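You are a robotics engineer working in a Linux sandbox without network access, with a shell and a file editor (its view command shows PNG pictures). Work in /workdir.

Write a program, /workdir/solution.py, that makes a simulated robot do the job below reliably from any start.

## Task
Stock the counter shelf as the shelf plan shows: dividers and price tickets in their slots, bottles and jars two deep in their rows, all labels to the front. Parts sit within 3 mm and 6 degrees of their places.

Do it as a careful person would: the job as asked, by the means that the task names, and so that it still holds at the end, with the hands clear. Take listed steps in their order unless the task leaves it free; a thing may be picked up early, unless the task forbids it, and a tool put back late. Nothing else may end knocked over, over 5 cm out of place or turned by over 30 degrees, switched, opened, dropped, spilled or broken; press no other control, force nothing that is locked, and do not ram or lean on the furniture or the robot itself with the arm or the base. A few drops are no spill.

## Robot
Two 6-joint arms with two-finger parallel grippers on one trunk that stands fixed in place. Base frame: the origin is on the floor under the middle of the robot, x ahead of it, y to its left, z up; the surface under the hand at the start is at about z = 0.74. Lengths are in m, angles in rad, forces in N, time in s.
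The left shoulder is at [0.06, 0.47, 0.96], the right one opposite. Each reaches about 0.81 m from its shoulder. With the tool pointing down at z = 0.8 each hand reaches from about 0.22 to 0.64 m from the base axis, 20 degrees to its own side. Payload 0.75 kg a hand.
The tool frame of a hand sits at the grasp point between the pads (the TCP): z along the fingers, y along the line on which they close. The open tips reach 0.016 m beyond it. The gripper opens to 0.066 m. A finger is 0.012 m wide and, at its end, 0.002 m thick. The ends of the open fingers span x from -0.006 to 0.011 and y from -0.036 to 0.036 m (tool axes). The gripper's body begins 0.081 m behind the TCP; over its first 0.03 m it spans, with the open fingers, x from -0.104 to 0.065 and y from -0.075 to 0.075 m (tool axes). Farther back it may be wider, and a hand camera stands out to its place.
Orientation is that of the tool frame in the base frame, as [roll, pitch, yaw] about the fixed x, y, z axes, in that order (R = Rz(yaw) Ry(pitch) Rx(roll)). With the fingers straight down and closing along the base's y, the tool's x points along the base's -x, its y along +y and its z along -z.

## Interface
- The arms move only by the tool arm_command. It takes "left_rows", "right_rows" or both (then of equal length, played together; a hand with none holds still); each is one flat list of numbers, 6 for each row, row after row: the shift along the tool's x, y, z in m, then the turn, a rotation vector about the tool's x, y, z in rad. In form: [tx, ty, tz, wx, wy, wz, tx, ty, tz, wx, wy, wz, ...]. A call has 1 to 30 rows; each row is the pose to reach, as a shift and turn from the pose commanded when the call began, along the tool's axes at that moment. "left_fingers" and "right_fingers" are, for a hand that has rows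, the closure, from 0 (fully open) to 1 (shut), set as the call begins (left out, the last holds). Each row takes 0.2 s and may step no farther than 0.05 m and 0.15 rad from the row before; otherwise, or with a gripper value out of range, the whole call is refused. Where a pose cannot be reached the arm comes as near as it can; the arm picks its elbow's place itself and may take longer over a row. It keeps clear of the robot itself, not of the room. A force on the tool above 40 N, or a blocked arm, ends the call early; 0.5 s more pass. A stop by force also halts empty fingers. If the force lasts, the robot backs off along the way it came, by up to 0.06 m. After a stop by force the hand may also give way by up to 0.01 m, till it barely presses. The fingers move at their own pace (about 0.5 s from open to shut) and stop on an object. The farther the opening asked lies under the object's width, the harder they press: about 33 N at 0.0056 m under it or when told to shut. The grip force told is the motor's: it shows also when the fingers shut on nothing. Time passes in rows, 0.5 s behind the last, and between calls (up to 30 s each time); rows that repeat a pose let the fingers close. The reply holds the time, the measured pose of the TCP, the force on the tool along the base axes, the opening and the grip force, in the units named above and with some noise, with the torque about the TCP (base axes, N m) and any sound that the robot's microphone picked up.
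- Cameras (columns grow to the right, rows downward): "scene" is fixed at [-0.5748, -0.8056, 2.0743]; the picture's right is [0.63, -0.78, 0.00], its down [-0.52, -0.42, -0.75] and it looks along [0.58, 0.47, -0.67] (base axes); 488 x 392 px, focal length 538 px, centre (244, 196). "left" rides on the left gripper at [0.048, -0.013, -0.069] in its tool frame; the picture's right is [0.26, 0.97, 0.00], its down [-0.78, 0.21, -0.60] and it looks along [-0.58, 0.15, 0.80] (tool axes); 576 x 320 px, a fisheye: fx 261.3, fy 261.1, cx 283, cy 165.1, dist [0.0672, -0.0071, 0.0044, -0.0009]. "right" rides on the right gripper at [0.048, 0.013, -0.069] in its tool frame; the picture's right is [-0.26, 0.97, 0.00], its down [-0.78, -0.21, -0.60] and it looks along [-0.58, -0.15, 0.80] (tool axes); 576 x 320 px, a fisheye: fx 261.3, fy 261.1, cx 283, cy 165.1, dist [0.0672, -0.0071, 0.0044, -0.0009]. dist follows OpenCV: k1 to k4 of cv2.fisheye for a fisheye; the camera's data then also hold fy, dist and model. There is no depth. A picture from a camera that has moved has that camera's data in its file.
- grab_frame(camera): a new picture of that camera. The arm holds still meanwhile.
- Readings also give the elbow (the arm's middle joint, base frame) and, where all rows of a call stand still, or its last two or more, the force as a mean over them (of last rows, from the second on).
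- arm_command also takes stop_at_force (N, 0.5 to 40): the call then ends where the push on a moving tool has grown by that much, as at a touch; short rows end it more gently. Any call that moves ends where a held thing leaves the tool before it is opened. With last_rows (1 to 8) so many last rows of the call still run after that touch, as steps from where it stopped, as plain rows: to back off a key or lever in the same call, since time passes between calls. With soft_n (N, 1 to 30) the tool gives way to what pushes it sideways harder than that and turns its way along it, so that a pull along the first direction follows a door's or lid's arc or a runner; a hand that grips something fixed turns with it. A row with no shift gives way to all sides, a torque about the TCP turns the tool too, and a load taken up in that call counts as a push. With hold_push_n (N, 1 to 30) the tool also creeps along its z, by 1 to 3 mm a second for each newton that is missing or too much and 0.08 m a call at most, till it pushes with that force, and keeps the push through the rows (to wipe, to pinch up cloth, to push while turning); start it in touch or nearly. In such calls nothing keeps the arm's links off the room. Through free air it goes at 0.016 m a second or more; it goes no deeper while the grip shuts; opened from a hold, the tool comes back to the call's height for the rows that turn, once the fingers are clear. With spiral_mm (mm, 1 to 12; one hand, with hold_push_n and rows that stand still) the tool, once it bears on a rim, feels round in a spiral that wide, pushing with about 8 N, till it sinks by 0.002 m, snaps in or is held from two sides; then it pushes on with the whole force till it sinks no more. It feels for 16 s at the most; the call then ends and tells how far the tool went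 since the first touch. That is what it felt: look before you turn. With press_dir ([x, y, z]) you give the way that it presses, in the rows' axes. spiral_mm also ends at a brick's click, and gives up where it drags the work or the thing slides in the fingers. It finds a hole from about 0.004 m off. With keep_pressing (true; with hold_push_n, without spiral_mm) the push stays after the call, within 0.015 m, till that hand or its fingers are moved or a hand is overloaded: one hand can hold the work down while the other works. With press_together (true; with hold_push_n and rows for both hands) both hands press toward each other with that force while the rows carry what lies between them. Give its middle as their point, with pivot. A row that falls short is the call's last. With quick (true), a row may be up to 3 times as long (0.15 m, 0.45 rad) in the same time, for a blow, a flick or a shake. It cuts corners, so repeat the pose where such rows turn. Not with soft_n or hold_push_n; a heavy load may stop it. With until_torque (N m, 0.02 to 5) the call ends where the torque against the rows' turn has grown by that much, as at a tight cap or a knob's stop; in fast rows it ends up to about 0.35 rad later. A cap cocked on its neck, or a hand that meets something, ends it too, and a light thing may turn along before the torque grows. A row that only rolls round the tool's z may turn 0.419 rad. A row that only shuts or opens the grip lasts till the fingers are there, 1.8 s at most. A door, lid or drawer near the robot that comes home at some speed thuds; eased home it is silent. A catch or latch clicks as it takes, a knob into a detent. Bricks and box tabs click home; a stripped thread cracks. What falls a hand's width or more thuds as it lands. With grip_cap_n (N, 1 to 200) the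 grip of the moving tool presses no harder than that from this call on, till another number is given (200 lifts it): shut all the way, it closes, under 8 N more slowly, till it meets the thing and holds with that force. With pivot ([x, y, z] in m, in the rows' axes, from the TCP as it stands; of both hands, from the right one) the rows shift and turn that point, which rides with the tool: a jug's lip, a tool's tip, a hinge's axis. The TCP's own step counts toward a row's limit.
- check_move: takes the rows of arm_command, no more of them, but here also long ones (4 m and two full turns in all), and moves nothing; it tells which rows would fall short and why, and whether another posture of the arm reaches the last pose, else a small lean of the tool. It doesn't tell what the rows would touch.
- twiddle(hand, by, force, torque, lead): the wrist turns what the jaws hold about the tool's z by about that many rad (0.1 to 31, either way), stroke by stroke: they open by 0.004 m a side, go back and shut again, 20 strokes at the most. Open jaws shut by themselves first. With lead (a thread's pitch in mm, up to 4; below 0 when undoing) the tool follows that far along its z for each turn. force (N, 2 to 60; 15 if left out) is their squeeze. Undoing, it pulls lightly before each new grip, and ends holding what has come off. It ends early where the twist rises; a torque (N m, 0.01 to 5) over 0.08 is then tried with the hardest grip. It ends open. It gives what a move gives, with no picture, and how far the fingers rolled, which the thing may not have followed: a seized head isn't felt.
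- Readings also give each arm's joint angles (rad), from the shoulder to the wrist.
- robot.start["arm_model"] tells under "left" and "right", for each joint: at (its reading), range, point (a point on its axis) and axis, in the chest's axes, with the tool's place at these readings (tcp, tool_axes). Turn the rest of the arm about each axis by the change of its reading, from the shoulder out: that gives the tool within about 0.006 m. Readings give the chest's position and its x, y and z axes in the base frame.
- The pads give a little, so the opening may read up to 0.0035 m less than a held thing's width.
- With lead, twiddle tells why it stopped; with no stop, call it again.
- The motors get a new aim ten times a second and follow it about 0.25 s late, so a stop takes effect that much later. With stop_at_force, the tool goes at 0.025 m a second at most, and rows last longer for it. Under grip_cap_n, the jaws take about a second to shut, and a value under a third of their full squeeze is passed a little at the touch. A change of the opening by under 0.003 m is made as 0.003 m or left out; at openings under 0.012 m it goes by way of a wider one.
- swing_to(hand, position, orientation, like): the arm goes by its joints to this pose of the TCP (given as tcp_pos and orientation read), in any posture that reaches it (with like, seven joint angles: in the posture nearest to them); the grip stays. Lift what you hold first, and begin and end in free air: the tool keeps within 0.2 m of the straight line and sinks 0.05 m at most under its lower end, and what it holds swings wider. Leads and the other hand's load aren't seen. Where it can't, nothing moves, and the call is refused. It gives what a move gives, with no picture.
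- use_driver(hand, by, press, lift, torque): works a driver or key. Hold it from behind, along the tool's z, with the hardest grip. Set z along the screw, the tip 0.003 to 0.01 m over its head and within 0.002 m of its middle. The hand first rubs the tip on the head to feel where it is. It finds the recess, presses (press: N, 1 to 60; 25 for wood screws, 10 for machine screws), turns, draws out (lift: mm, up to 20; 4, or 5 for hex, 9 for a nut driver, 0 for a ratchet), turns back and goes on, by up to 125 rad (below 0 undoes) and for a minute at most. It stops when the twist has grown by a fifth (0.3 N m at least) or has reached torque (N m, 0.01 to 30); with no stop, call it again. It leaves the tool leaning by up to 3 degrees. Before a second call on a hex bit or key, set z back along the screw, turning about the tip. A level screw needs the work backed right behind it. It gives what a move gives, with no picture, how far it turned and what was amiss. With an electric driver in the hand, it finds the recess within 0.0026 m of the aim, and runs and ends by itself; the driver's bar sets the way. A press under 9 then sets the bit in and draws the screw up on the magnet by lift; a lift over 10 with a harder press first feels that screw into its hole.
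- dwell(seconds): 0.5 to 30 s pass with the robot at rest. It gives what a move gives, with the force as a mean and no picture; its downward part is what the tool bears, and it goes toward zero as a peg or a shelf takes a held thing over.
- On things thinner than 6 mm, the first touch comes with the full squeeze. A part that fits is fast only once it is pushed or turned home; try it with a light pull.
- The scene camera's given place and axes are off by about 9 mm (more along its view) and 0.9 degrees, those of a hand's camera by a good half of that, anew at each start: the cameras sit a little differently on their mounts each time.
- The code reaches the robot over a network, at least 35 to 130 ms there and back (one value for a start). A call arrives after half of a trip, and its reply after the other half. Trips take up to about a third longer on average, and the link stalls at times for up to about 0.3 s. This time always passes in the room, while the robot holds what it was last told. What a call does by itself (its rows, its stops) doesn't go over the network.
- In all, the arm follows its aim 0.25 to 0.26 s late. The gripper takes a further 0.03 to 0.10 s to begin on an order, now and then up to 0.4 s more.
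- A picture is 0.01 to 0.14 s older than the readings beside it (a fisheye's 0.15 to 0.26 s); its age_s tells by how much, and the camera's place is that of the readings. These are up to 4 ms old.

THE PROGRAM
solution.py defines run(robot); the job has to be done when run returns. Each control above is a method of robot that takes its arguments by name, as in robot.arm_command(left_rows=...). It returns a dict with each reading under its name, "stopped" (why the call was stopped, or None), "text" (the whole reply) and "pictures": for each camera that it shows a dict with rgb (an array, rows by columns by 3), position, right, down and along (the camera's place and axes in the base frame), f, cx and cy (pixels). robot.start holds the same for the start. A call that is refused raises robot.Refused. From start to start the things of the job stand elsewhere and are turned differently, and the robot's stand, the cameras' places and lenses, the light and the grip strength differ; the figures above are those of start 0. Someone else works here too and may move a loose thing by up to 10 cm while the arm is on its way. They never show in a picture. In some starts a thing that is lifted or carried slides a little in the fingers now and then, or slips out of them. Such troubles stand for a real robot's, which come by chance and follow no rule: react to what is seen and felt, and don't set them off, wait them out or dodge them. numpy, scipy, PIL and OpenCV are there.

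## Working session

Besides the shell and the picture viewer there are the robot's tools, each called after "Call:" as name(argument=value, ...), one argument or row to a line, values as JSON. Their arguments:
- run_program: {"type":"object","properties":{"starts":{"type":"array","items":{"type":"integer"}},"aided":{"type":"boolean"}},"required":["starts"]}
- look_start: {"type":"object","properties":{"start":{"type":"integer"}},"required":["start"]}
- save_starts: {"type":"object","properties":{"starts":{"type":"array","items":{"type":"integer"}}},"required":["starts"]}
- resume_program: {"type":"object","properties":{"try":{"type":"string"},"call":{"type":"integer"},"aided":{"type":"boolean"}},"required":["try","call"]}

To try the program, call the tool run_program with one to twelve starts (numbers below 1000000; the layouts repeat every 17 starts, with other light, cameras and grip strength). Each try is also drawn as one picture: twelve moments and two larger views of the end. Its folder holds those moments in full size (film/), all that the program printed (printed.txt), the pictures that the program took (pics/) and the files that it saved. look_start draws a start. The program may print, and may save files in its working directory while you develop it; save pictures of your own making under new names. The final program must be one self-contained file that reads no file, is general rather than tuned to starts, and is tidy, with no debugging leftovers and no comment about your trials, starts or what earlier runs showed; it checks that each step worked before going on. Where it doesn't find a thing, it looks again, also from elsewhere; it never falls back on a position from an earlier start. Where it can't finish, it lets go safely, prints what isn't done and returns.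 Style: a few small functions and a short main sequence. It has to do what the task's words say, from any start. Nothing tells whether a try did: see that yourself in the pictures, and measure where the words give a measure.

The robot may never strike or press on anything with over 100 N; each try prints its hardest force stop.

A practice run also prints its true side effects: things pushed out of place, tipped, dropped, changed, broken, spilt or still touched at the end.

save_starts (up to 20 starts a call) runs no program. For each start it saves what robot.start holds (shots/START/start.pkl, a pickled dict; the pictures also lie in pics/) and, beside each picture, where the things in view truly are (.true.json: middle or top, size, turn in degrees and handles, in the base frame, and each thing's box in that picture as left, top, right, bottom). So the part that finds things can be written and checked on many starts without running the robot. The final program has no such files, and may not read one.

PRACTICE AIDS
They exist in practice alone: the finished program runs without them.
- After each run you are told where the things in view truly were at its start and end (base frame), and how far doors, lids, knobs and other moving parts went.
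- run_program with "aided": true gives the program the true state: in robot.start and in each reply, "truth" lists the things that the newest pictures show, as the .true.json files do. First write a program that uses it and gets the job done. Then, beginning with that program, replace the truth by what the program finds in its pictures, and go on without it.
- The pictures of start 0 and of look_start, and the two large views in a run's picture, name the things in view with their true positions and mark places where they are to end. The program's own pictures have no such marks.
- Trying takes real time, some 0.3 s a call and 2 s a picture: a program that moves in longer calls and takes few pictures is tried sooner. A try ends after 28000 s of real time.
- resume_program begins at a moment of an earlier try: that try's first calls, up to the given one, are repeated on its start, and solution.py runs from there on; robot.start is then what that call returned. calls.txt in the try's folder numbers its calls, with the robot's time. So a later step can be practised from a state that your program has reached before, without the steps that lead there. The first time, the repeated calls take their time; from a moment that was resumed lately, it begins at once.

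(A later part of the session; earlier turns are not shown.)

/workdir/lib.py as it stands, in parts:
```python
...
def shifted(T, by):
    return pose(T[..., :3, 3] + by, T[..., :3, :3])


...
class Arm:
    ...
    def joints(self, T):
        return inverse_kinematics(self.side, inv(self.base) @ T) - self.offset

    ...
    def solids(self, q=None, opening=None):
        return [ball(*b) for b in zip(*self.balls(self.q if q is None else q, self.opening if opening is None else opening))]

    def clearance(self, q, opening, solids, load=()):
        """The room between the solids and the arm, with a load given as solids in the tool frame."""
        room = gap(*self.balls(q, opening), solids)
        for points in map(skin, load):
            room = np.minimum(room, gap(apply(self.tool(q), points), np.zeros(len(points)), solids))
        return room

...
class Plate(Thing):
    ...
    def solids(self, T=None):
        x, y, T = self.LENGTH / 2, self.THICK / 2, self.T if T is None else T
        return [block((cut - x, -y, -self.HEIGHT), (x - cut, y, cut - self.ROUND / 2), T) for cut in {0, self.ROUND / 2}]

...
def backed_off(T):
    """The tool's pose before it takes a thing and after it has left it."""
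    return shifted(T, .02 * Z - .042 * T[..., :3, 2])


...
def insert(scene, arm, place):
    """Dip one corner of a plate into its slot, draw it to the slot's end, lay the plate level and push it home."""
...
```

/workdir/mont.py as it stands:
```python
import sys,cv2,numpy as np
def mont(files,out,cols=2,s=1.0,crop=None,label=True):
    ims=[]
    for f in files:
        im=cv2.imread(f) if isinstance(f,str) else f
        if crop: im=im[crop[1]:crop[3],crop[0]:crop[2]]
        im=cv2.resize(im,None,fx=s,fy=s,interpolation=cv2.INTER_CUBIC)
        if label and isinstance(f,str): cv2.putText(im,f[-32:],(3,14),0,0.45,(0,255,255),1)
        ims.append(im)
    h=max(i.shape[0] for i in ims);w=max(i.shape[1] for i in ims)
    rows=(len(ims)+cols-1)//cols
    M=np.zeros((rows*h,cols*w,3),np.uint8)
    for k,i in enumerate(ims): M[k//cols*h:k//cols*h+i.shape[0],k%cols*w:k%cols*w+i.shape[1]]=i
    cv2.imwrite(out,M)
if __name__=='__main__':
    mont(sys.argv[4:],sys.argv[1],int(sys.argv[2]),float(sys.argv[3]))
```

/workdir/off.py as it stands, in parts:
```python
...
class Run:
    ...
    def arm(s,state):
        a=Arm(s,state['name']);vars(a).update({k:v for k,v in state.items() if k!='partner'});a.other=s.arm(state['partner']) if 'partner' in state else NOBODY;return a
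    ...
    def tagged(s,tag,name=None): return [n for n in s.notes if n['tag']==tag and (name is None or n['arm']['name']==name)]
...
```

```bash
cd /workdir && cat src/h_plan.py src/i_moves.py src/j_main.py
```

```text
# ---------------------------------------------------------------- choosing grasps

def backed_off(T):
    """The tool's pose before it takes a thing and after it has left it."""
    return shifted(T, .02 * Z - .042 * T[..., :3, 2])


def usable(kind, grasps):
    """Which grasps keep the hand itself off the thing."""
    out = True
    for side in (1, -1):
        points, radii = hand_balls(kind.OPENING, side)
        out = out & (gap(apply(grasps, points), radii, kind(np.eye(4)).solids()) > .003)
    return out


def strain(arm, T, thing, solids):
    """How hard it is for the arm to take or leave a thing with each of these tool poses: 0 at ease, inf not at all."""
    q = arm.joints(np.array([T, backed_off(T), lifted(thing, T)]))
    ease = np.minimum((comfort(q).min(0) + .03) / .25, 1)
    for posture in q[:2]:
        fit = ease > 0
        ease[fit] = np.minimum(ease[fit], (arm.clearance(posture[fit], thing.OPENING, solids) - .002) / .01)
    return np.where(ease > 0, (1 - ease) ** 2, np.inf)


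def lifted(thing, T):
    """A pose raised by as much as draws the thing clear of what it stands in."""
    return shifted(T, Z * thing.LIFT)


def can_carry(scene, arm, thing, grasp, goal):
    return arm.route(*arm.joints(np.array([lifted(thing, thing.T), lifted(thing, goal)]) @ grasp), FIXTURES + scene.goods(thing),
                     thing.OPENING, thing.solids(inv(grasp))) is not None


def plan_container(scene, thing, goal):
    """The arm, the grasp and the place for a container's next move. Where one move cannot turn the label far enough,
    it is set down on the way, where it stood or on a free place of the shelf."""
    grasps, costs = thing.grasps()
    costs = np.where(usable(type(thing), grasps[:, 0]), costs, np.inf)[:, None]
    solids, step = FIXTURES + scene.goods(thing), 2 * np.pi / TURNS
    needed = wrap(yaw_of(goal) - yaw_of(thing.T))
    steps = round(needed / step)
    rolled = (np.arange(TURNS)[:, None] + np.arange(TURNS)) % TURNS
    free = [p for p in lattice(ROWS, sum(LANES.values(), ()), [FLOOR + thing.HEIGHT])
            if scene.vacant(pose(p), thing) and np.linalg.norm(p - goal[:3, 3]) > .01]
    start = upright(*thing.T[:3, 3], steps * step - needed)

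    def strains(T):
        return np.array([strain(arm, T @ grasps, thing, solids) + costs for arm in scene.arms], np.float32)

    def moves(a, b):
        """Costs by turn, arm, tilt and roll, and heading."""
        return 1 + a + np.moveaxis(b[..., rolled], 2, 0)

    first, places, there = strains(start), [], []
    for more in [goal[:3, 3]], [thing.T[:3, 3], *free]:
        places, there = places + more, there + [strains(pose(p)) for p in more]
        hops = np.array([[moves(a, b).min((1, 2, 3)) for b in there] for a in there])
        to_go = np.full((len(places), TURNS), np.inf)
        to_go[0, 0] = 0
        for _ in range(5):
            to_go = np.minimum(to_go, (hops[..., None] + to_go[:, rolled[-np.arange(TURNS)]]).min((1, 2)))
        total = np.array([moves(first, b) + rest[(steps - np.arange(TURNS)) % TURNS, None, None, None] for b, rest in zip(there, to_go)])
        for _ in range(12):
            place, by, hand, k, heading = np.unravel_index(total.argmin(), total.shape)
            if total.min() > (2.3 if len(places) == 1 else 99):
                break
            grasp = inv(thing.T) @ start @ grasps[k, heading]
            target = upright(*places[place], yaw_of(goal) + (by - steps) * step)
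            if can_carry(scene, scene.arms[hand], thing, grasp, target):
                return scene.arms[hand], grasp, target
            total[place, :, hand, k, np.arange(heading - 2, heading + 3) % TURNS] = np.inf
    raise Trouble(f'no hand can bring the {thing} to its place')


def entry(thing, slot, hold, depth, inset, dip):
    """The tool's pose that sinks the plate's lower corner nearest to the fingers this deep into a slot, inset from the
    slot's end and dipped below the other corner. Gives that corner in the tool frame, too."""
    near = np.copysign(1, apply(inv(hold), PAD)[0])
    corner = np.array([near * thing.LENGTH / 2, 0, -thing.HEIGHT])
    tilted = pose(corner + (-near * inset, 0, thing.SUNK - depth), turn(1, near * dip / thing.LENGTH)) @ pose(-corner)
    return slot @ tilted @ inv(hold), apply(hold, corner)


def slot_strain(scene, arm, thing, slot, grasps):
    entering = np.array([entry(thing, slot, inv(grasp), 0, .003, thing.DIP)[0] for grasp in grasps])
    return np.maximum(*(strain(arm, T, thing, FIXTURES + scene.goods(thing)) for T in (slot @ grasps, entering)))


def meeting_place(scene):
    """Where a plate goes from one hand to the other, in free air between the shoulders."""
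    return upright(*(scene.arms[0].shoulder + scene.arms[1].shoulder)[:2] / 2 + (.27, 0), .95, -np.pi / 2)


def placing_grasps(scene, arm, thing, place):
    """The grasps with which this arm can put a plate into its slot, and their costs."""
    grasps, costs = thing.grasps()
    costs = np.where(usable(type(thing), grasps), costs, np.inf) + np.min([slot_strain(scene, arm, thing, slot, grasps) for slot in thing.ways(place)], 0)
    return grasps[costs < np.inf], costs[costs < np.inf]


def plan_taking(giver, q, thing, T, placing):
    """The cost and the grasp with which the other hand best takes a plate at T from the giver in the posture q."""
    grasps, costs = placing
    total = costs + strain(giver.other, T @ grasps, thing, giver.solids(q, thing.OPENING))
    return total.min(initial=np.inf), grasps[total.argmin()] if len(grasps) else None


def plan_plate(scene, thing, place):
    """The arm and the grasp with which to pick a plate up, and whether to pass it on to the other hand."""
    solids, meeting, options = FIXTURES + scene.goods(thing), meeting_place(scene), []
    placing = {arm: placing_grasps(scene, arm, thing, place) for arm in scene.arms}
    for arm, (grasps, costs) in placing.items():
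        options += [(cost, arm, grasp, False) for cost, grasp in zip(costs + strain(arm, thing.T @ grasps, thing, solids), grasps)]
    if min([option[0] for option in options], default=np.inf) > .8:
        grasps, costs = thing.grasps()
        for arm in scene.arms:
            giving = np.where(usable(type(thing), grasps), costs, np.inf) + sum(strain(arm, T @ grasps, thing, solids) for T in (thing.T, meeting))
            for k in np.argsort(giving)[:min(40, (giving < np.inf).sum())]:
                taking = plan_taking(arm, arm.joints(meeting @ grasps[k]), thing, meeting, placing[arm.other])[0]
                options.append((.4 + giving[k] + taking, arm, grasps[k], True))
    cost, *plan = min(options, key=lambda option: option[0], default=[np.inf])
    if cost == np.inf:
        raise Trouble(f'no hand can bring the {thing} to its slot')
    return plan


# ---------------------------------------------------------------- moves

LEVEL_TWISTS = lattice(*[np.linspace(-.008, .008, 17)] * 2, [0], [0], [0], np.radians(np.arange(-4, 5)))
PLANE_TWISTS = lattice(np.linspace(-.012, .012, 17), [0], np.linspace(-.012, .012, 17), [0], np.radians(np.arange(-10, 11)), [0])
PLANE_SPREAD = (.004, .0005, .004, .005, .08, .005)


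def refine(scene, thing, views, frame=None):
    """Fit a thing's pose afresh: as one that stands, or as one that slides and turns in the xz plane of a frame."""
    solids, holder = UNDERFOOT + scene.goods(thing), scene.holder(thing)
    frame = holder.T @ pose(PAD) if holder else frame
    frame, twists, spread = (thing.T, LEVEL_TWISTS, thing.STANDING) if frame is None else (frame, PLANE_TWISTS, PLANE_SPREAD)
    T, share = thing.track(views, solids, frame, spread, thing.search(views, solids, frame, twists))
    if share < .45:
        raise Trouble(f'the {thing} is not seen where it should be')
    thing.T = T
    if holder:
        holder.hold = inv(holder.T) @ T


def read_label(scene, thing, views):
    """Set a container's name and the turn about its axis from its label. Tells whether the label could be read."""
    solids, holder = UNDERFOOT + scene.goods(thing), scene.holder(thing)
    thing.identify(views, solids)
    angle, score = thing.read_label(views, solids)
    if score > .6:
        thing.T = thing.T @ upright(0, 0, 0, angle)
        if holder:
            holder.hold = inv(holder.T) @ thing.T
    return score > .6


def inspect(scene, arm):
    """Let the other hand look at the load from the side, and fit where it sits in the fingers."""
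    thing, other = arm.load, arm.other
    side = arm.T[:3, 1] * np.sign(arm.T[:3, 1] @ (other.shoulder - thing.T[:3, 3] - .3 * X))
    views = [other.look_at(thing.marks(), side + (-.5, 0, .5), .1 + thing.HEIGHT / 2, scene.obstacles(other)), arm.look()]
    refine(scene, thing, views)
    return views


def take(scene, arm, thing, grasp):
    """Close a hand on a thing, after one more look from just before it."""
    arm.grip(thing.OPENING)
    arm.go(arm.joints(backed_off(thing.T @ grasp)), scene.obstacles(arm))
    refine(scene, thing, [arm.look()])
    arm.line(thing.T @ grasp)
    arm.settle(arm.target, PAD, (.0015, .0015, .003), 3)
    arm.grip(0)
    if abs(arm.opening - thing.GRIPPED) > .002 + .05 * thing.GRIPPED:
        raise Trouble(f'the {arm.name} hand has not caught the {thing}')
    pad = pose(PAD)
    slide = between(arm.T @ pad, thing.T @ grasp @ pad) * (1, 0, 1, 0, 1, 0)
    arm.load, arm.hold = thing, nudge(pad, slide) @ inv(grasp @ pad)


def pick(scene, arm, thing, grasp):
    scene.park(arm.other)
    take(scene, arm, thing, grasp)
    arm.line(lifted(thing, arm.tool(arm.target)), .005)


def carry(scene, arm, T):
    """Bring the load to this pose."""
    scene.park(arm.other)
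    arm.go(arm.joints(T @ inv(arm.hold)), scene.obstacles(arm))


def release(arm):
    thing, arm.load = arm.load, None
    arm.grip(thing.OPENING)
    arm.line(backed_off(arm.tool(arm.target)), .008)


def hand_over(scene, giver, place):
    """Pass a plate to the other hand, which takes it as suits its slot."""
    thing, taker = giver.load, giver.other
    carry(scene, giver, meeting_place(scene))
    inspect(scene, giver)
    cost, grasp = plan_taking(giver, giver.q, thing, thing.T, placing_grasps(scene, taker, thing, place))
    if cost == np.inf:
        raise Trouble(f'the {taker.name} hand cannot take the {thing} over')
    take(scene, taker, thing, grasp)
    release(giver)


def insert(scene, arm, place):
    """Dip one corner of a plate into its slot, draw it to the slot's end, lay the plate level and push it home."""
    thing = arm.load
    slot = min(thing.ways(place), key=lambda slot: slot_strain(scene, arm, thing, slot, inv(arm.hold)[None])[0])
    carry(scene, arm, lifted(thing, slot))
    inspect(scene, arm)
    for _ in range(5):
        tool, corner = entry(thing, slot, arm.hold, 0, .003, thing.DIP)
        arm.line(shifted(tool, Z * .01))
        arm.settle(arm.raised(tool, .003), corner, abs(slot[:3, :3]) @ (.0015, .0005, .0015), 6)
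        corner = apply(inv(arm.hold), corner)
        arm.follow([arm.raised(tool, height) for height in (.001, -.001, -.003, -.005)])
        refine(scene, thing, [arm.other.look(), arm.look()])
        if apply(inv(slot) @ thing.T, corner)[2] < thing.SUNK - thing.HEIGHT - .0018:
            break
        arm.line(shifted(tool, Z * .012), .004)
    else:
        raise Trouble(f'the {thing} does not go into its slot')
    for step in (.004, -.002, thing.DIP), (.005, -.002, 0), (thing.SUNK + .004, 0, 0):
        arm.line(entry(thing, slot, arm.hold, *step)[0], .003)
    refine(scene, thing, [arm.other.look(), arm.look()])
    release(arm)
    refine(scene, thing, [arm.other.look(), arm.look()], thing.T)


def set_down(scene, arm, place):
    """Stand a container on a place, with its label turned as nearly as the arm can as the place asks."""
    thing = arm.load
    carry(scene, arm, lifted(thing, place))
    read_label(scene, thing, inspect(scene, arm))
    turns = np.radians(np.arange(-90, 91, 2))
    tools = place @ pose((0, 0, 0), turn(2, turns)) @ inv(arm.hold)
    tool = tools[np.argmin(abs(turns) + 99 * (strain(arm, tools, thing, FIXTURES + scene.goods(thing)) > 1))]
    arm.line(lifted(thing, tool))
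    arm.line(shifted(tool, Z * .014), .008)
    foot = apply(arm.hold, (0, 0, -thing.HEIGHT))
    arm.settle(arm.raised(tool, .005), foot, (.0009, .0009, .002))
    trailing = arm.miss(arm.target, foot)[2]
    for depth in np.arange(-.001, .02, .002):
        arm.follow([arm.raised(tool, -depth)])
        if arm.miss(arm.target, foot)[2] > trailing + .003:
            break
    release(arm)
    thing.T = upright(*apply(thing.T, (0, 0, -thing.HEIGHT))[:2], place[2, 3], yaw_of(thing.T))
    views = [arm.other.look(), arm.look()]
    refine(scene, thing, views)
    read_label(scene, thing, views)


# ---------------------------------------------------------------- the job

def next_place(scene, thing):
    for place in thing.places():
        if scene.vacant(place, thing):
            return place
    raise Trouble(f'no place is free for the {thing}')


def move_plate(scene, thing):
    place = next_place(scene, thing)
    arm, grasp, passing = plan_plate(scene, thing, place)
    pick(scene, arm, thing, grasp)
    if passing:
        hand_over(scene, arm, place)
    insert(scene, scene.holder(thing), place)
    thing.stocked = thing.off(place) < .7


def move_container(scene, thing):
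    if not on_shelf(thing.T):
        arm = scene.nearest(thing.T[:3, 3])
        scene.park(arm.other)
        for toward in (-1, 0, .6), (-.7, -.7, .6), (-.7, .7, .6):
            views = [arm.look_at(thing.marks(), toward, .1 + thing.HEIGHT / 2, scene.obstacles(arm))]
            refine(scene, thing, views)
            if read_label(scene, thing, views):
                break
    place = next_place(scene, thing)
    arm, grasp, target = plan_container(scene, thing, place)
    pick(scene, arm, thing, grasp)
    set_down(scene, arm, target)
    thing.stocked = thing.off(place) < .7


def stock(scene, kind):
    for _ in range(kind.COUNT + 4):
        waiting = [thing for thing in scene.things if isinstance(thing, kind) and not thing.stocked]
        if not waiting:
            return
        thing = min(waiting, key=lambda thing: thing.T[0, 3] - on_shelf(thing.T))
        (move_plate if isinstance(thing, Plate) else move_container)(scene, thing)


def run(robot):
    scene = Scene(robot)
    scene.prepare()
    for kind in Divider, Ticket, Bottle, Jar:
        scene.survey(kind)
    for kind in Divider, Ticket, Bottle, Jar:
        stock(scene, kind)
    for arm in scene.arms:
        scene.park(arm)
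```

```bash
cd /workdir && cat dev/rec.py dev/common.py dev/full.py build.py tl.py ov.py off.py; ls runs; head -c 600 src/f_aLabels.py
```

```text
import pickle, traceback, time
np.set_printoptions(precision=4, suppress=True, linewidth=200)
LOG = []
NOTES = []


class Recorder:
    def __init__(self, robot):
        self.robot, self.start, self.Refused = robot, robot.start, robot.Refused
        self.keep('start', {}, robot.start)

    def keep(self, name, args, reply):
        r = dict(reply)
        r['pictures'] = {k: {a: b for a, b in p.items() if a != 'rgb'} for k, p in (reply.get('pictures') or {}).items()}
        LOG.append((name, args, r))

    def __getattr__(self, name):
        def call(**args):
            try:
                reply = getattr(self.robot, name)(**args)
            except self.robot.Refused as e:
                LOG.append((name, args, {'refused': str(e)}))
                raise
            self.keep(name, dict(args), reply)
            if reply.get('stopped'):
                print('STOP', len(LOG) - 1, reply['stopped'][:90])
            return reply
        return call


def note(tag, **what):
    NOTES.append(dict(what, tag=tag, call=len(LOG) - 1))


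def arm_state(a, first=True):
    if first:
        return dict(arm_state(a, False), partner=arm_state(a.other, False))
    return {k: np.copy(v) if isinstance(v, np.ndarray) else v for k, v in vars(a).items() if k in ('name', 'base', 'offset', 'mount', 'q', 'opening', 'command', 'heading', 'bias', 'target', 'hold')}


def recorded(main):
    def run(robot):
        try:
            main(Recorder(robot))
        except Exception:
            t = traceback.format_exc(); note("crash", text=t); print(t.strip().split("\n")[-1][:150])
        finally:
            pickle.dump((LOG, NOTES), open('log.pkl', 'wb'))
    return run



rad = np.radians
SCENE = []


def mm(x):
    return ' '.join('%.1f' % (v * 1e3) for v in np.ravel(x))


def tw(x):
    return mm(x[:3]) + '/' + ' '.join('%.1f' % v for v in np.degrees(x[3:]))


def things_state():
    return [(type(t).__name__, t.name, t.T.copy()) for s in SCENE for t in s.things]


def hook(owner, name):
    def wrap_it(new):
        old = getattr(owner, name) if not isinstance(owner, dict) else owner[name]
        f = lambda *a, **k: new(old, *a, **k)
        owner.__setitem__(name, f) if isinstance(owner, dict) else setattr(owner, name, f)
    return wrap_it


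@hook(Scene, '__init__')
def _(old, self, robot):
    old(self, robot); SCENE[:] = [self]


@hook(Arm, 'look')
def _(old, self):
    import sys
    v = old(self); v.call = len(LOG) - 1
    names, f = [], sys._getframe()
    while f:
        if f.f_code.co_name not in ('_', '<lambda>', 'look_at', '<listcomp>'): names.append(f.f_code.co_name)
        f = f.f_back
    note('look', why=names[0], arm=arm_state(self), things=things_state())
    return v


@hook(Scene, 'prepare')
def _(old, self):
    old(self)
    for a in self.arms: note('cal', arm=arm_state(a))


@hook(Scene, 'sort_out')
def _(old, self, kind, views, count):
    t = time.process_time(); out = old(self, kind, views, count)
    note('sort', kind=kind.__name__, views=[v.call for v in views], count=count, things=things_state(), found=[(t.name, t.T.copy()) for t in out], cpu=time.process_time() - t)
    return out


def say(*a):
    note('say', text=' '.join(map(str, a)))


@hook(globals(), 'refine')
def _(old, scene, thing, views, frame=None):
    import sys
    h = scene.holder(thing); T0 = thing.T.copy(); why = sys._getframe(2).f_code.co_name
    rec = dict(why=why, kind=type(thing).__name__, name=thing.name, index=scene.things.index(thing), before=T0, views=[v.call for v in views], frame=frame,
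               holder=h and arm_state(h), things=things_state())
    try:
        old(scene, thing, views, frame)
    finally:
        note('refine', after=thing.T.copy(), share=SHARE[0], **rec)


SHARE = [0]


@hook(Thing, 'track')
def _(old, *a, **k):
    out = old(*a, **k); SHARE[0] = out[1]; return out


@hook(Container, 'read_label')
def _(old, self, views, solids=()):
    out = old(self, views, solids); note('label', kind=type(self).__name__, name=self.name, angle=out[0], score=out[1], T=self.T.copy(), views=[v.call for v in views]); return out


@hook(Arm, 'settle')
def _(old, self, target, point, within, tries=5):
    n = len(LOG); ok = old(self, target, point, within, tries)
    note('settle', ok=ok, calls=len(LOG) - n, miss=self.miss(target, point), arm=arm_state(self), load=self.load and type(self.load).__name__); return ok


@hook(Arm, 'follow')
def _(old, self, path, *a, **k):
    old(self, path, *a, **k); note('follow', name=self.name, q=self.q, target=self.target, command=self.command, heading=self.heading, bias=self.bias, load=self.load and type(self.load).__name__)


for _name in 'move_plate', 'move_container':
    @hook(globals(), _name)
    def _(old, scene, thing):
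        note('move', kind=type(thing).__name__, name=thing.name, T=thing.T.copy())
        try:
            old(scene, thing)
        finally:
            place = min(thing.places(), key=thing.off)
            note('moved', kind=type(thing).__name__, name=thing.name, T=thing.T.copy(), stocked=thing.stocked, off=min(between(np.array(thing.ways(place)), thing.T), key=np.linalg.norm))
_run = run


@recorded
def run(robot):
    try:
        _run(robot)
    finally:
        print(' '.join(n['kind'][0] + '-+'[int(n['stocked'])] for n in NOTES if n['tag'] == 'moved'))
        robot.grab_frame(camera='scene')
"""build.py [dev files...]: lib.py = src/*; solution.py = src/* (+ dev files)"""
import sys,glob
src=''.join(open(f).read() for f in sorted(glob.glob('/workdir/src/*.py')))
open('/workdir/lib.py','w').write(src)
if sys.argv[1:]==['final']: open('/workdir/solution.py','w').write(src)
elif sys.argv[1:]: open('/workdir/solution.py','w').write(src+'\n'+'\n'.join(open('/workdir/'+f).read() for f in sys.argv[1:]))
"tl.py run [first last]: timeline"
import sys
from off import *
r=Run(sys.argv[1]);a,b=[int(x) for x in sys.argv[2:4]] or (0,99999)
for n in r.notes:
    c=n['call'];t=n['tag']
    if not a<=c<=b: continue
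    if t=='move': print('==',c,n['kind'],n['name'],mm(n['T'][:3,3]))
    elif t=='moved': print(' =>',c,n['stocked'],tw(n['off']))
    elif t=='refine':
        tr=truth_at(r,c,n['kind'],n['after'])
        print('  ',c,n['why'][:8],'%.2f'%n['share'],'d',tw(between(n['before'],n['after'])),'| err %s %.1f'%(mm(tr[0]),tr[1]) if tr else '')
    elif t=='label': print('  ',c,'label',n['name'],'%.0f %.2f'%(np.degrees(n['angle']),n['score']))
    elif t=='settle': print('  ',c,'settle',n['arm']['name'][0],n['ok'],n['calls'],mm(n['miss']))
    elif t=='sort': print('  ',c,'sort',n['kind'],len(n['views']),[x and x[:3] for x,_ in n['found']])
    elif t=='say': print('  ',c,'*',n['text'])
    elif t=='crash': print(n['text'][-int(os.environ.get('TB',300)):])
"ov.py run call...: overlays of the refine notes at these calls"
import sys
from off import *
r=Run(sys.argv[1]);ims=[]
for n in r.tagged('refine'):
    if str(n['call']) in sys.argv[2:]: ims+=overlay(r,n,which=os.environ.get('W','after'))
if os.path.exists('tmp/a.png'): os.remove('tmp/a.png')
mont(ims,'/workdir/tmp/a.png',4)
"""offline helpers"""
from lib import *
import pickle,glob,json,os
from mont import mont
np.set_printoptions(precision=4,suppress=True,linewidth=200)
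class NOBODY:
    solids=staticmethod(lambda:[])
class Run:
    def __init__(s,d):
        s.dir=d if d.startswith('/') else '/workdir/runs/'+d;s.log,s.notes=pickle.load(open(s.dir+'/log.pkl','rb'));s.start=s.log[0][2]
        files=sorted([f for f in glob.glob(s.dir+'/pics/*.png') if not os.path.basename(f).startswith('000')],key=lambda f:int(os.path.basename(f).split('_')[0]))
        calls=[i for i,l in enumerate(s.log) if l[0]=='grab_frame'];s.files=dict(zip(calls[::-1],files[::-1]))
    def picture(s,n,name):
        p=dict(s.log[n][2]['pictures'][name]);p['rgb']=cv2.imread(s.files[n])[...,::-1].copy();return p
    def arm(s,state):
        a=Arm(s,state['name']);vars(a).update({k:v for k,v in state.items() if k!='partner'});a.other=s.arm(state['partner']) if 'partner' in state else NOBODY;return a
    def view(s,note,key='arm'):
        a=s.arm(note[key]);n=note['call']
        while a.name not in s.log[n][2].get('pictures',{}): n-=1
        v=View(s.picture(n,a.name),a);v.call=n;return v
    def tagged(s,tag,name=None): return [n for n in s.notes if n['tag']==tag and (name is None or n['arm']['name']==name)]
def bgr(v,s=1,gamma=1):
    im=(255*(v.rgb[...,::-1].clip(0,255)/255)**gamma).astype(np.uint8)
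    return cv2.resize(im,None,fx=s,fy=s,interpolation=cv2.INTER_CUBIC) if s!=1 else np.ascontiguousarray(im)
def dots(im,uv,s=1,c=(0,255,0),r=1):
    for u in np.reshape(uv,(-1,2)): cv2.circle(im,tuple(np.int32((u+.5)*s).tolist()),r,c,-1)
    return im
def truth(start):
    T={}
    for f in glob.glob(f'/workdir/shots/{start%17}/pics/*.true.json'):
        for t in json.load(open(f))['things']: T[(t['name'],tuple(t['centre']))]=t
    return list(T.values())
def true_base(r):
    l,rr=[r.arm(r.tagged('cal',h)[-1]['arm']).shoulder for h in('left','right')]
    d=l-rr;yaw=np.arctan2(d[1],d[0])-np.pi/2;m=(l+rr)/2
    return upright(m[0],m[1],0,yaw)@pose((-.06,0,0))
def things(r,start,word):
    B=true_base(r);return [(t,B@upright(*t['centre'],np.radians(t['yaw']))) for t in truth(start) if word in t['name']]
def zoom(v,P,f=900,w=500,h=400,gamma=.7):
    "upright pinhole picture toward P; returns image and a projector"
    e=v.T[:3,3];z=unit(np.array(P)-e);x=np.cross(z,Z) if abs(z[2])<.97 else np.cross(z,X)*-1;x=unit(x);R=np.c_[x,np.cross(z,x),z]
    g=np.stack(np.meshgrid((np.arange(w)-w/2)/f,(np.arange(h)-h/2)/f),-1);g=np.concatenate([g,np.ones((h,w,1))],-1)@R.T
    uv=v.project(e+g).astype(np.float32);im=cv2.remap(bgr(v,1,gamma),uv,None,cv2.INTER_CUBIC)
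    def pr(Q):
        Q=(np.asarray(Q)-e)@R;return Q[...,:2]/Q[...,2:]*f+(w/2,h/2)
    return im,pr
SURVEYS={int(d.split('start')[1]):d for d in sorted(glob.glob('/workdir/runs/00[78]_start*'))}
def sheet(r,notes,out='/workdir/tmp/a.png',cols=4,s=1,crop=None,draw=None):
    ims=[]
    for n in notes:
        v=r.view(n);im=bgr(v,s,.75)
        if draw: draw(im,v,n)
        if crop: im=np.ascontiguousarray(im[crop[1]*s:crop[3]*s,crop[0]*s:crop[2]*s])
        cv2.putText(im,'%d %s'%(n['call'],n['tag']),(3,14),0,.5,(0,255,255),1);ims.append(im)
    mont(ims,out,cols)
def shelf_at(r):
    p=inv(true_base(r))[:2,3]*1e3;return np.array([np.round((p[0]-30)/50)*50+30,np.round((p[1]-25)/50)*50+25])/1e3
def mm(x): return ' '.join('%.1f'%(v*1e3) for v in np.ravel(x))
def tw(x): return mm(x[:3])+'/'+' '.join('%.1f'%v for v in np.degrees(x[3:]))
KINDS={k.__name__:k for k in(Divider,Ticket,Bottle,Jar)}
def truth_at(r,call,kind,T):
    "true pose (top middle, upright assumed) of the thing nearest to T at this call"
    if not hasattr(r,'shelf'): r.shelf=shelf_at(r)
    L=r.log[call][2].get('truth')
    if not L: return None
    k=KINDS[kind];c=apply(T,(0,0,-k.HEIGHT/2));best=None
    for t in L:
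        if kind.lower() in t['name']:
            p=np.array(t['centre'])-(*r.shelf,0)
            if best is None or np.linalg.norm(p-c)<np.linalg.norm(best[0]-c): best=p,t
    return best and (c-best[0],np.degrees(wrap(yaw_of(T)-np.radians(best[1]['yaw']))) if k is not Divider else np.degrees(wrap(2*(yaw_of(T)-np.radians(best[1]['yaw'])))/2),best[1])
def looks(r): return {n['call']:n for n in r.tagged('look')}
def mk(state): return [KINDS[k](T,n) for k,n,T in state]
def overlay(r,n,size=(450,340),which='after',gamma=.7):
    "zoomed pictures of a refine note, with the fitted edges"
    th=mk(n['things']);t=th.pop(n['index']);t.T=n[which];S=UNDERFOOT+[s for o in th for s in o.solids()];out=[];L=looks(r)
    for c in n['views']:
        v=r.view(L[c]);P=apply(t.T,(0,0,-t.HEIGHT/2));d=np.linalg.norm(P-v.T[:3,3])
        im,pr=zoom(v,P,min(size)*d/(max(t.HEIGHT,getattr(t,'LENGTH',0)*.8)+.04),*size,gamma)
        e=t.visible_edges(v,t.T,S)
        if len(e):
            uv,nr,st=find_edges(v,e,inv(t.T)@v.T,2);ok=(st>2.5)&(abs(((uv-v.project(apply(t.T,e[:,:3])))*nr).sum(1))<1.2)
            dots(im,pr(apply(t.T,e[ok,:3]))-.5,1,(0,255,0),1);dots(im,pr(apply(t.T,e[~ok,:3]))-.5,1,(0,0,255),1)
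        cv2.putText(im,'%d %s %s %.2f'%(c,L[c]['arm']['name'][0],n['why'],n['share']),(3,14),0,.5,(0,255,255),1);out.append(im)
    return out
002_start1
003_start0
004_start0
005_start0
005_start11
005_start2
005_start3
006_start0
006_start3
007_start19
007_start20
007_start28
008_start17
008_start18
008_start21
008_start22
008_start24
008_start26
008_start27
008_start30
008_start31
008_start33
009_start0
009_start2
010_start0
010_start3
011_start10
011_start12
011_start15
011_start2
011_start6
011_start8
012_start0
012_start10
012_start3
SHADES = ' .:-+*#@'
# The print all round each label, from behind to behind in steps of 3 degrees.
LABELS = {
    'coriander': [
        '                                              .:---:::::----::::::----::..              .............                   ',
        '                                                .......::................               ..::::::::::::::.               ',
        '                        ......     ......      ..::::::::.:::::::::::...     ...::::..  ...          ..                 ',
        '                        .........:+#@@@##+:    .::::::::::::::---:
```

```bash
cd /workdir && ls runs/012_start0 runs/012_start0/film; cat runs/012_start0/printed.txt | head -20; python3 tl.py 012_start10 | tail -40
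```

```text
runs/012_start0:
calls.txt
film
film.png
log.pkl
pics
printed.txt
solution.py

runs/012_start0/film:
00_0s.png
01_35s.png
02_61s.png
03_94s.png
04_129s.png
05_163s.png
06_221s.png
07_280s.png
08_351s.png
09_434s.png
10_537s.png
11_609s.png
D- D- D- D- D- D- D- D-
<run_path>.Trouble: the divider is not seen where it should be
   82 settle l True 1 -0.6 -0.1 0.2
   89 inspect 0.75 d 0.7 -0.1 -2.5/0.0 0.4 -0.1 | err -0.3 0.9 1.7 -0.1
   95 settle l True 5 0.4 0.3 -0.9
   98 insert 0.60 d -0.3 0.4 -1.7/0.1 -2.2 -0.1 | err 0.3 0.5 -0.9 -0.2
   103 insert 0.62 d -0.4 0.1 0.1/-0.1 -0.9 0.1 | err 1.2 -0.1 0.2 -0.2
   107 insert 0.67 d 0.0 -1.1 -0.0/-0.1 -0.0 0.2 | err 1.2 0.0 0.2 -0.0
 => 107 True -1.7 0.3 0.2/-0.6 -0.5 -0.0
== 107 Divider None -74.5 325.5 810.8
   112 take 0.77 d 1.2 0.4 -0.1/-0.4 -0.1 -0.3 | err 1.8 0.5 0.8 -0.6
   115 settle l True 2 0.1 0.0 -1.2
   122 inspect 0.69 d -1.4 0.2 -0.7/-0.5 -0.4 0.1 | err -1.1 -0.0 -0.4 0.3
   125 settle l True 2 0.1 -0.4 -0.3
   128 insert 0.80 d 0.6 0.4 -1.0/0.2 -1.3 -0.2 | err -1.3 0.4 -1.7 -0.4
   133 insert 0.80 d 0.2 0.1 0.1/0.1 -0.4 0.0 | err -1.7 -0.7 -0.8 -0.0
   137 insert 0.65 d -0.7 -0.5 -1.3/-0.1 -0.8 -0.1 | err -1.5 -0.2 -1.1 -0.1
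 => 137 True 0.5 0.2 -1.1/0.0 -1.4 -0.1
== 137 Divider None -63.8 362.1 810.7
   141 take 0.60 d -0.7 0.0 -0.1/0.0 0.0 0.1 | err -0.4 0.3 0.7 -0.1
   144 settle l True 2 0.9 -1.1 0.3
   151 inspect 0.73 d -0.3 0.3 -1.0/-0.2 0.0 0.1 | err 0.5 0.9 0.5 -0.0
   156 take 0.73 d 1.0 -1.2 0.9/-0.5 -0.5 -0.2 | err 0.1 -0.3 3.4 -0.2
   158 settle r True 1 0.0 0.1 -0.3
   169 inspect 0.81 d -1.8 0.2 -3.2/0.1 0.5 -0.0 | err -0.1 -0.3 0.4 -0.0
   177 settle r False 7 0.5 -0.9 -1.5
   180 insert 0.70 d 1.8 -0.5 -0.1/-0.0 2.5 -0.1 | err -0.0 0.4 -0.8 -0.0
   185 insert 0.64 d -0.8 0.1 0.9/-0.2 -1.0 0.2 | err 0.4 0.7 0.2 0.1
   189 insert 0.66 d 0.1 -0.9 0.5/-0.0 0.0 0.1 | err 0.4 0.6 0.7 0.1
 => 189 True -1.0 -0.3 0.7/-0.6 -0.8 0.1
== 189 Divider None -53.3 398.9 810.5
   195 take 0.83 d 1.9 -0.5 -0.1/0.6 0.0 0.1 | err 1.4 -0.0 0.3 -0.3
   197 settle l True 1 1.0 -0.2 0.9
   204 inspect 0.84 d -2.0 -0.1 1.7/0.1 -0.3 -0.0 | err 0.5 0.7 1.8 0.0
   208 take 0.80 d 0.2 -0.4 -1.7/-0.3 -0.0 0.0 | err -0.1 0.5 1.1 0.1
   210 settle r True 1 0.0 -0.5 -0.7
 => 215 False -290.8 20.6 129.1/-0.4 -0.1 -89.9
~~~~~^^^^^^^^^^^^^^^^^^^^^^^^^^^^^^^^^^^^^^^^^^
  File "solution.py", line 436, in send
    raise Trouble(f'the {self.name} arm {reply["stopped"]}')
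<run_path>.Trouble: the left arm stopped in row 4 (left hand): the arm was blocked (hand on the other arm); the commanded pose is now the measured one
```

View /workdir/start0/pics/000_scene.png

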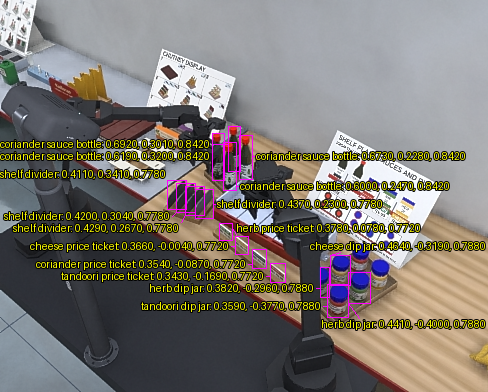

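```bash
cd /workdir && tail -12 runs/012_start10/calls.txt | cut -c1-200; cat > tmp/h1.py <<'E'
import sys;sys.path.insert(0,'/workdir')
from off import *
r=Run('012_start10')
for n in r.notes:
    if n['call']>=204 and n['tag']=='follow': print(n['call'],n['name'],n['q'],n['target'])
for c in range(204,len(r.log)):
    l=r.log[c];x=l[2]
    print(c,l[0],[k for k in l[1]],x.get('left_opening'),x.get('right_opening'),x.get('left_tcp_pos'),x.get('right_tcp_pos'),x.get('left_force'))
s=r.tagged('settle')[-1];a=r.arm(s['arm']);b=a.other
print(a.T,b.T)
print(a.clearance(a.q,.024,b.solids(b.q,.024)))
for t in np.linspace(0,1,8):
    T=b.T;G=backed_off(T);P=shifted(T,t*(G-T)[:3,3]);print(t,b.clearance(b.joints(P),.024,a.solids(a.q,.003)))
E
python3 tmp/h1.py
```

```text
205 481.1 s arm_command
206 487.9 s arm_command
207 488.9 s arm_command
208 489.0 s grab_frame
209 491.0 s arm_command
210 492.0 s arm_command
211 493.2 s arm_command
212 494.4 s arm_command
213 496.8 s arm_command
214 498.1 s arm_command
215 498.9 s swing_to
216 498.9 s grab_frame
207 right [ 0.8479  0.1899  1.6348  0.508   0.8849 -0.895 ] [ 0.8486  0.1894  1.6345  0.5128  0.8886 -0.8909]
209 right [ 0.8852  0.3059  1.6632  0.565   0.7469 -0.951 ] [ 0.8847  0.3073  1.66    0.5666  0.752  -0.9483]
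210 right [ 0.8853  0.3059  1.6646  0.5651  0.7465 -0.951 ] [ 0.8847  0.3073  1.66    0.5666  0.752  -0.9483]
213 left [0.9701 0.4347 1.2635 0.1591 1.2367 2.45  ] [0.964  0.3988 1.2444 0.1658 1.2406 2.4511]
204 grab_frame ['camera'] None None None None None
205 arm_command ['right_fingers', 'right_rows'] 0.0027 0.0242 [0.3306, 0.0112, 0.9382] [0.2453, -0.0025, 0.9269] [-0.6, 0.6, 0.7]
206 arm_command ['right_rows'] 0.0027 0.0242 [0.3301, 0.0111, 0.9373] [0.3304, -0.0498, 1.007] [-0.7, 1.3, -0.9]
207 arm_command ['right_rows'] 0.0027 0.0242 [0.3301, 0.0111, 0.9372] [0.3304, -0.0498, 1.0055] [-0.4, 1.1, 0.7]
208 grab_frame ['camera'] None None None None None
209 arm_command ['right_rows'] 0.0027 0.0242 [0.33, 0.0111, 0.9369] [0.3294, -0.0258, 0.9492] [0.4, 0.6, 1.0]
210 arm_command ['right_rows'] 0.0027 0.0242 [0.33, 0.0111, 0.9368] [0.3292, -0.0259, 0.9487] [-0.5, 1.4, -0.2]
211 arm_command ['right_fingers', 'right_rows'] 0.0027 0.0027 [0.3304, 0.0115, 0.9364] [0.329, -0.0257, 0.9483] [-0.3, 0.4, -1.1]
212 arm_command ['left_fingers', 'left_rows'] 0.0238 0.0027 [0.3301, 0.0113, 0.9363] [0.3288, -0.0258, 0.9478] [-0.8, 0.9, 1.2]
213 arm_command ['left_rows'] 0.0238 0.0027 [0.3288, 0.0247, 0.9758] [0.3278, -0.0239, 0.9512] [-0.4, -3.4, -14.5]
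214 arm_command ['left_rows'] 0.0238 0.0027 [0.3322, 0.0422, 1.0051] [0.3308, -0.0243, 0.9514] [1.4, -0.4, 1.4]
215 swing_to ['hand', 'position', 'like', 'orientation'] 0.0238 0.0027 [0.332, 0.0422, 1.0021] [0.331, -0.024, 0.9516] [-1.0, 1.2, 0.3]
216 grab_frame ['camera'] None None None None None
[[ 0.0026 -1.      0.0001 -0.201 ]
 [-0.8225 -0.0021  0.5687 -0.0529]
 [-0.5687 -0.0016 -0.8225  0.9469]
 [ 0.      0.      0.      1.    ]] [[ 0.0005 -1.      0.0017 -0.2004]
 [-0.9377 -0.0011 -0.3474 -0.0157]
 [ 0.3474 -0.0014 -0.9377  0.9463]
 [ 0.      0.      0.      1.    ]]
0.009454548290534253
0.0 0.009454548290534232
0.14285714285714285 0.002534713521395813
0.2857142857142857 -0.003636767341635632
0.42857142857142855 -0.008641923399513213
0.5714285714285714 -0.01189332844890921
0.7142857142857142 -0.0127991641865562
0.8571428571428571 -0.011152103873370959
1.0 -0.007313931880479466
```

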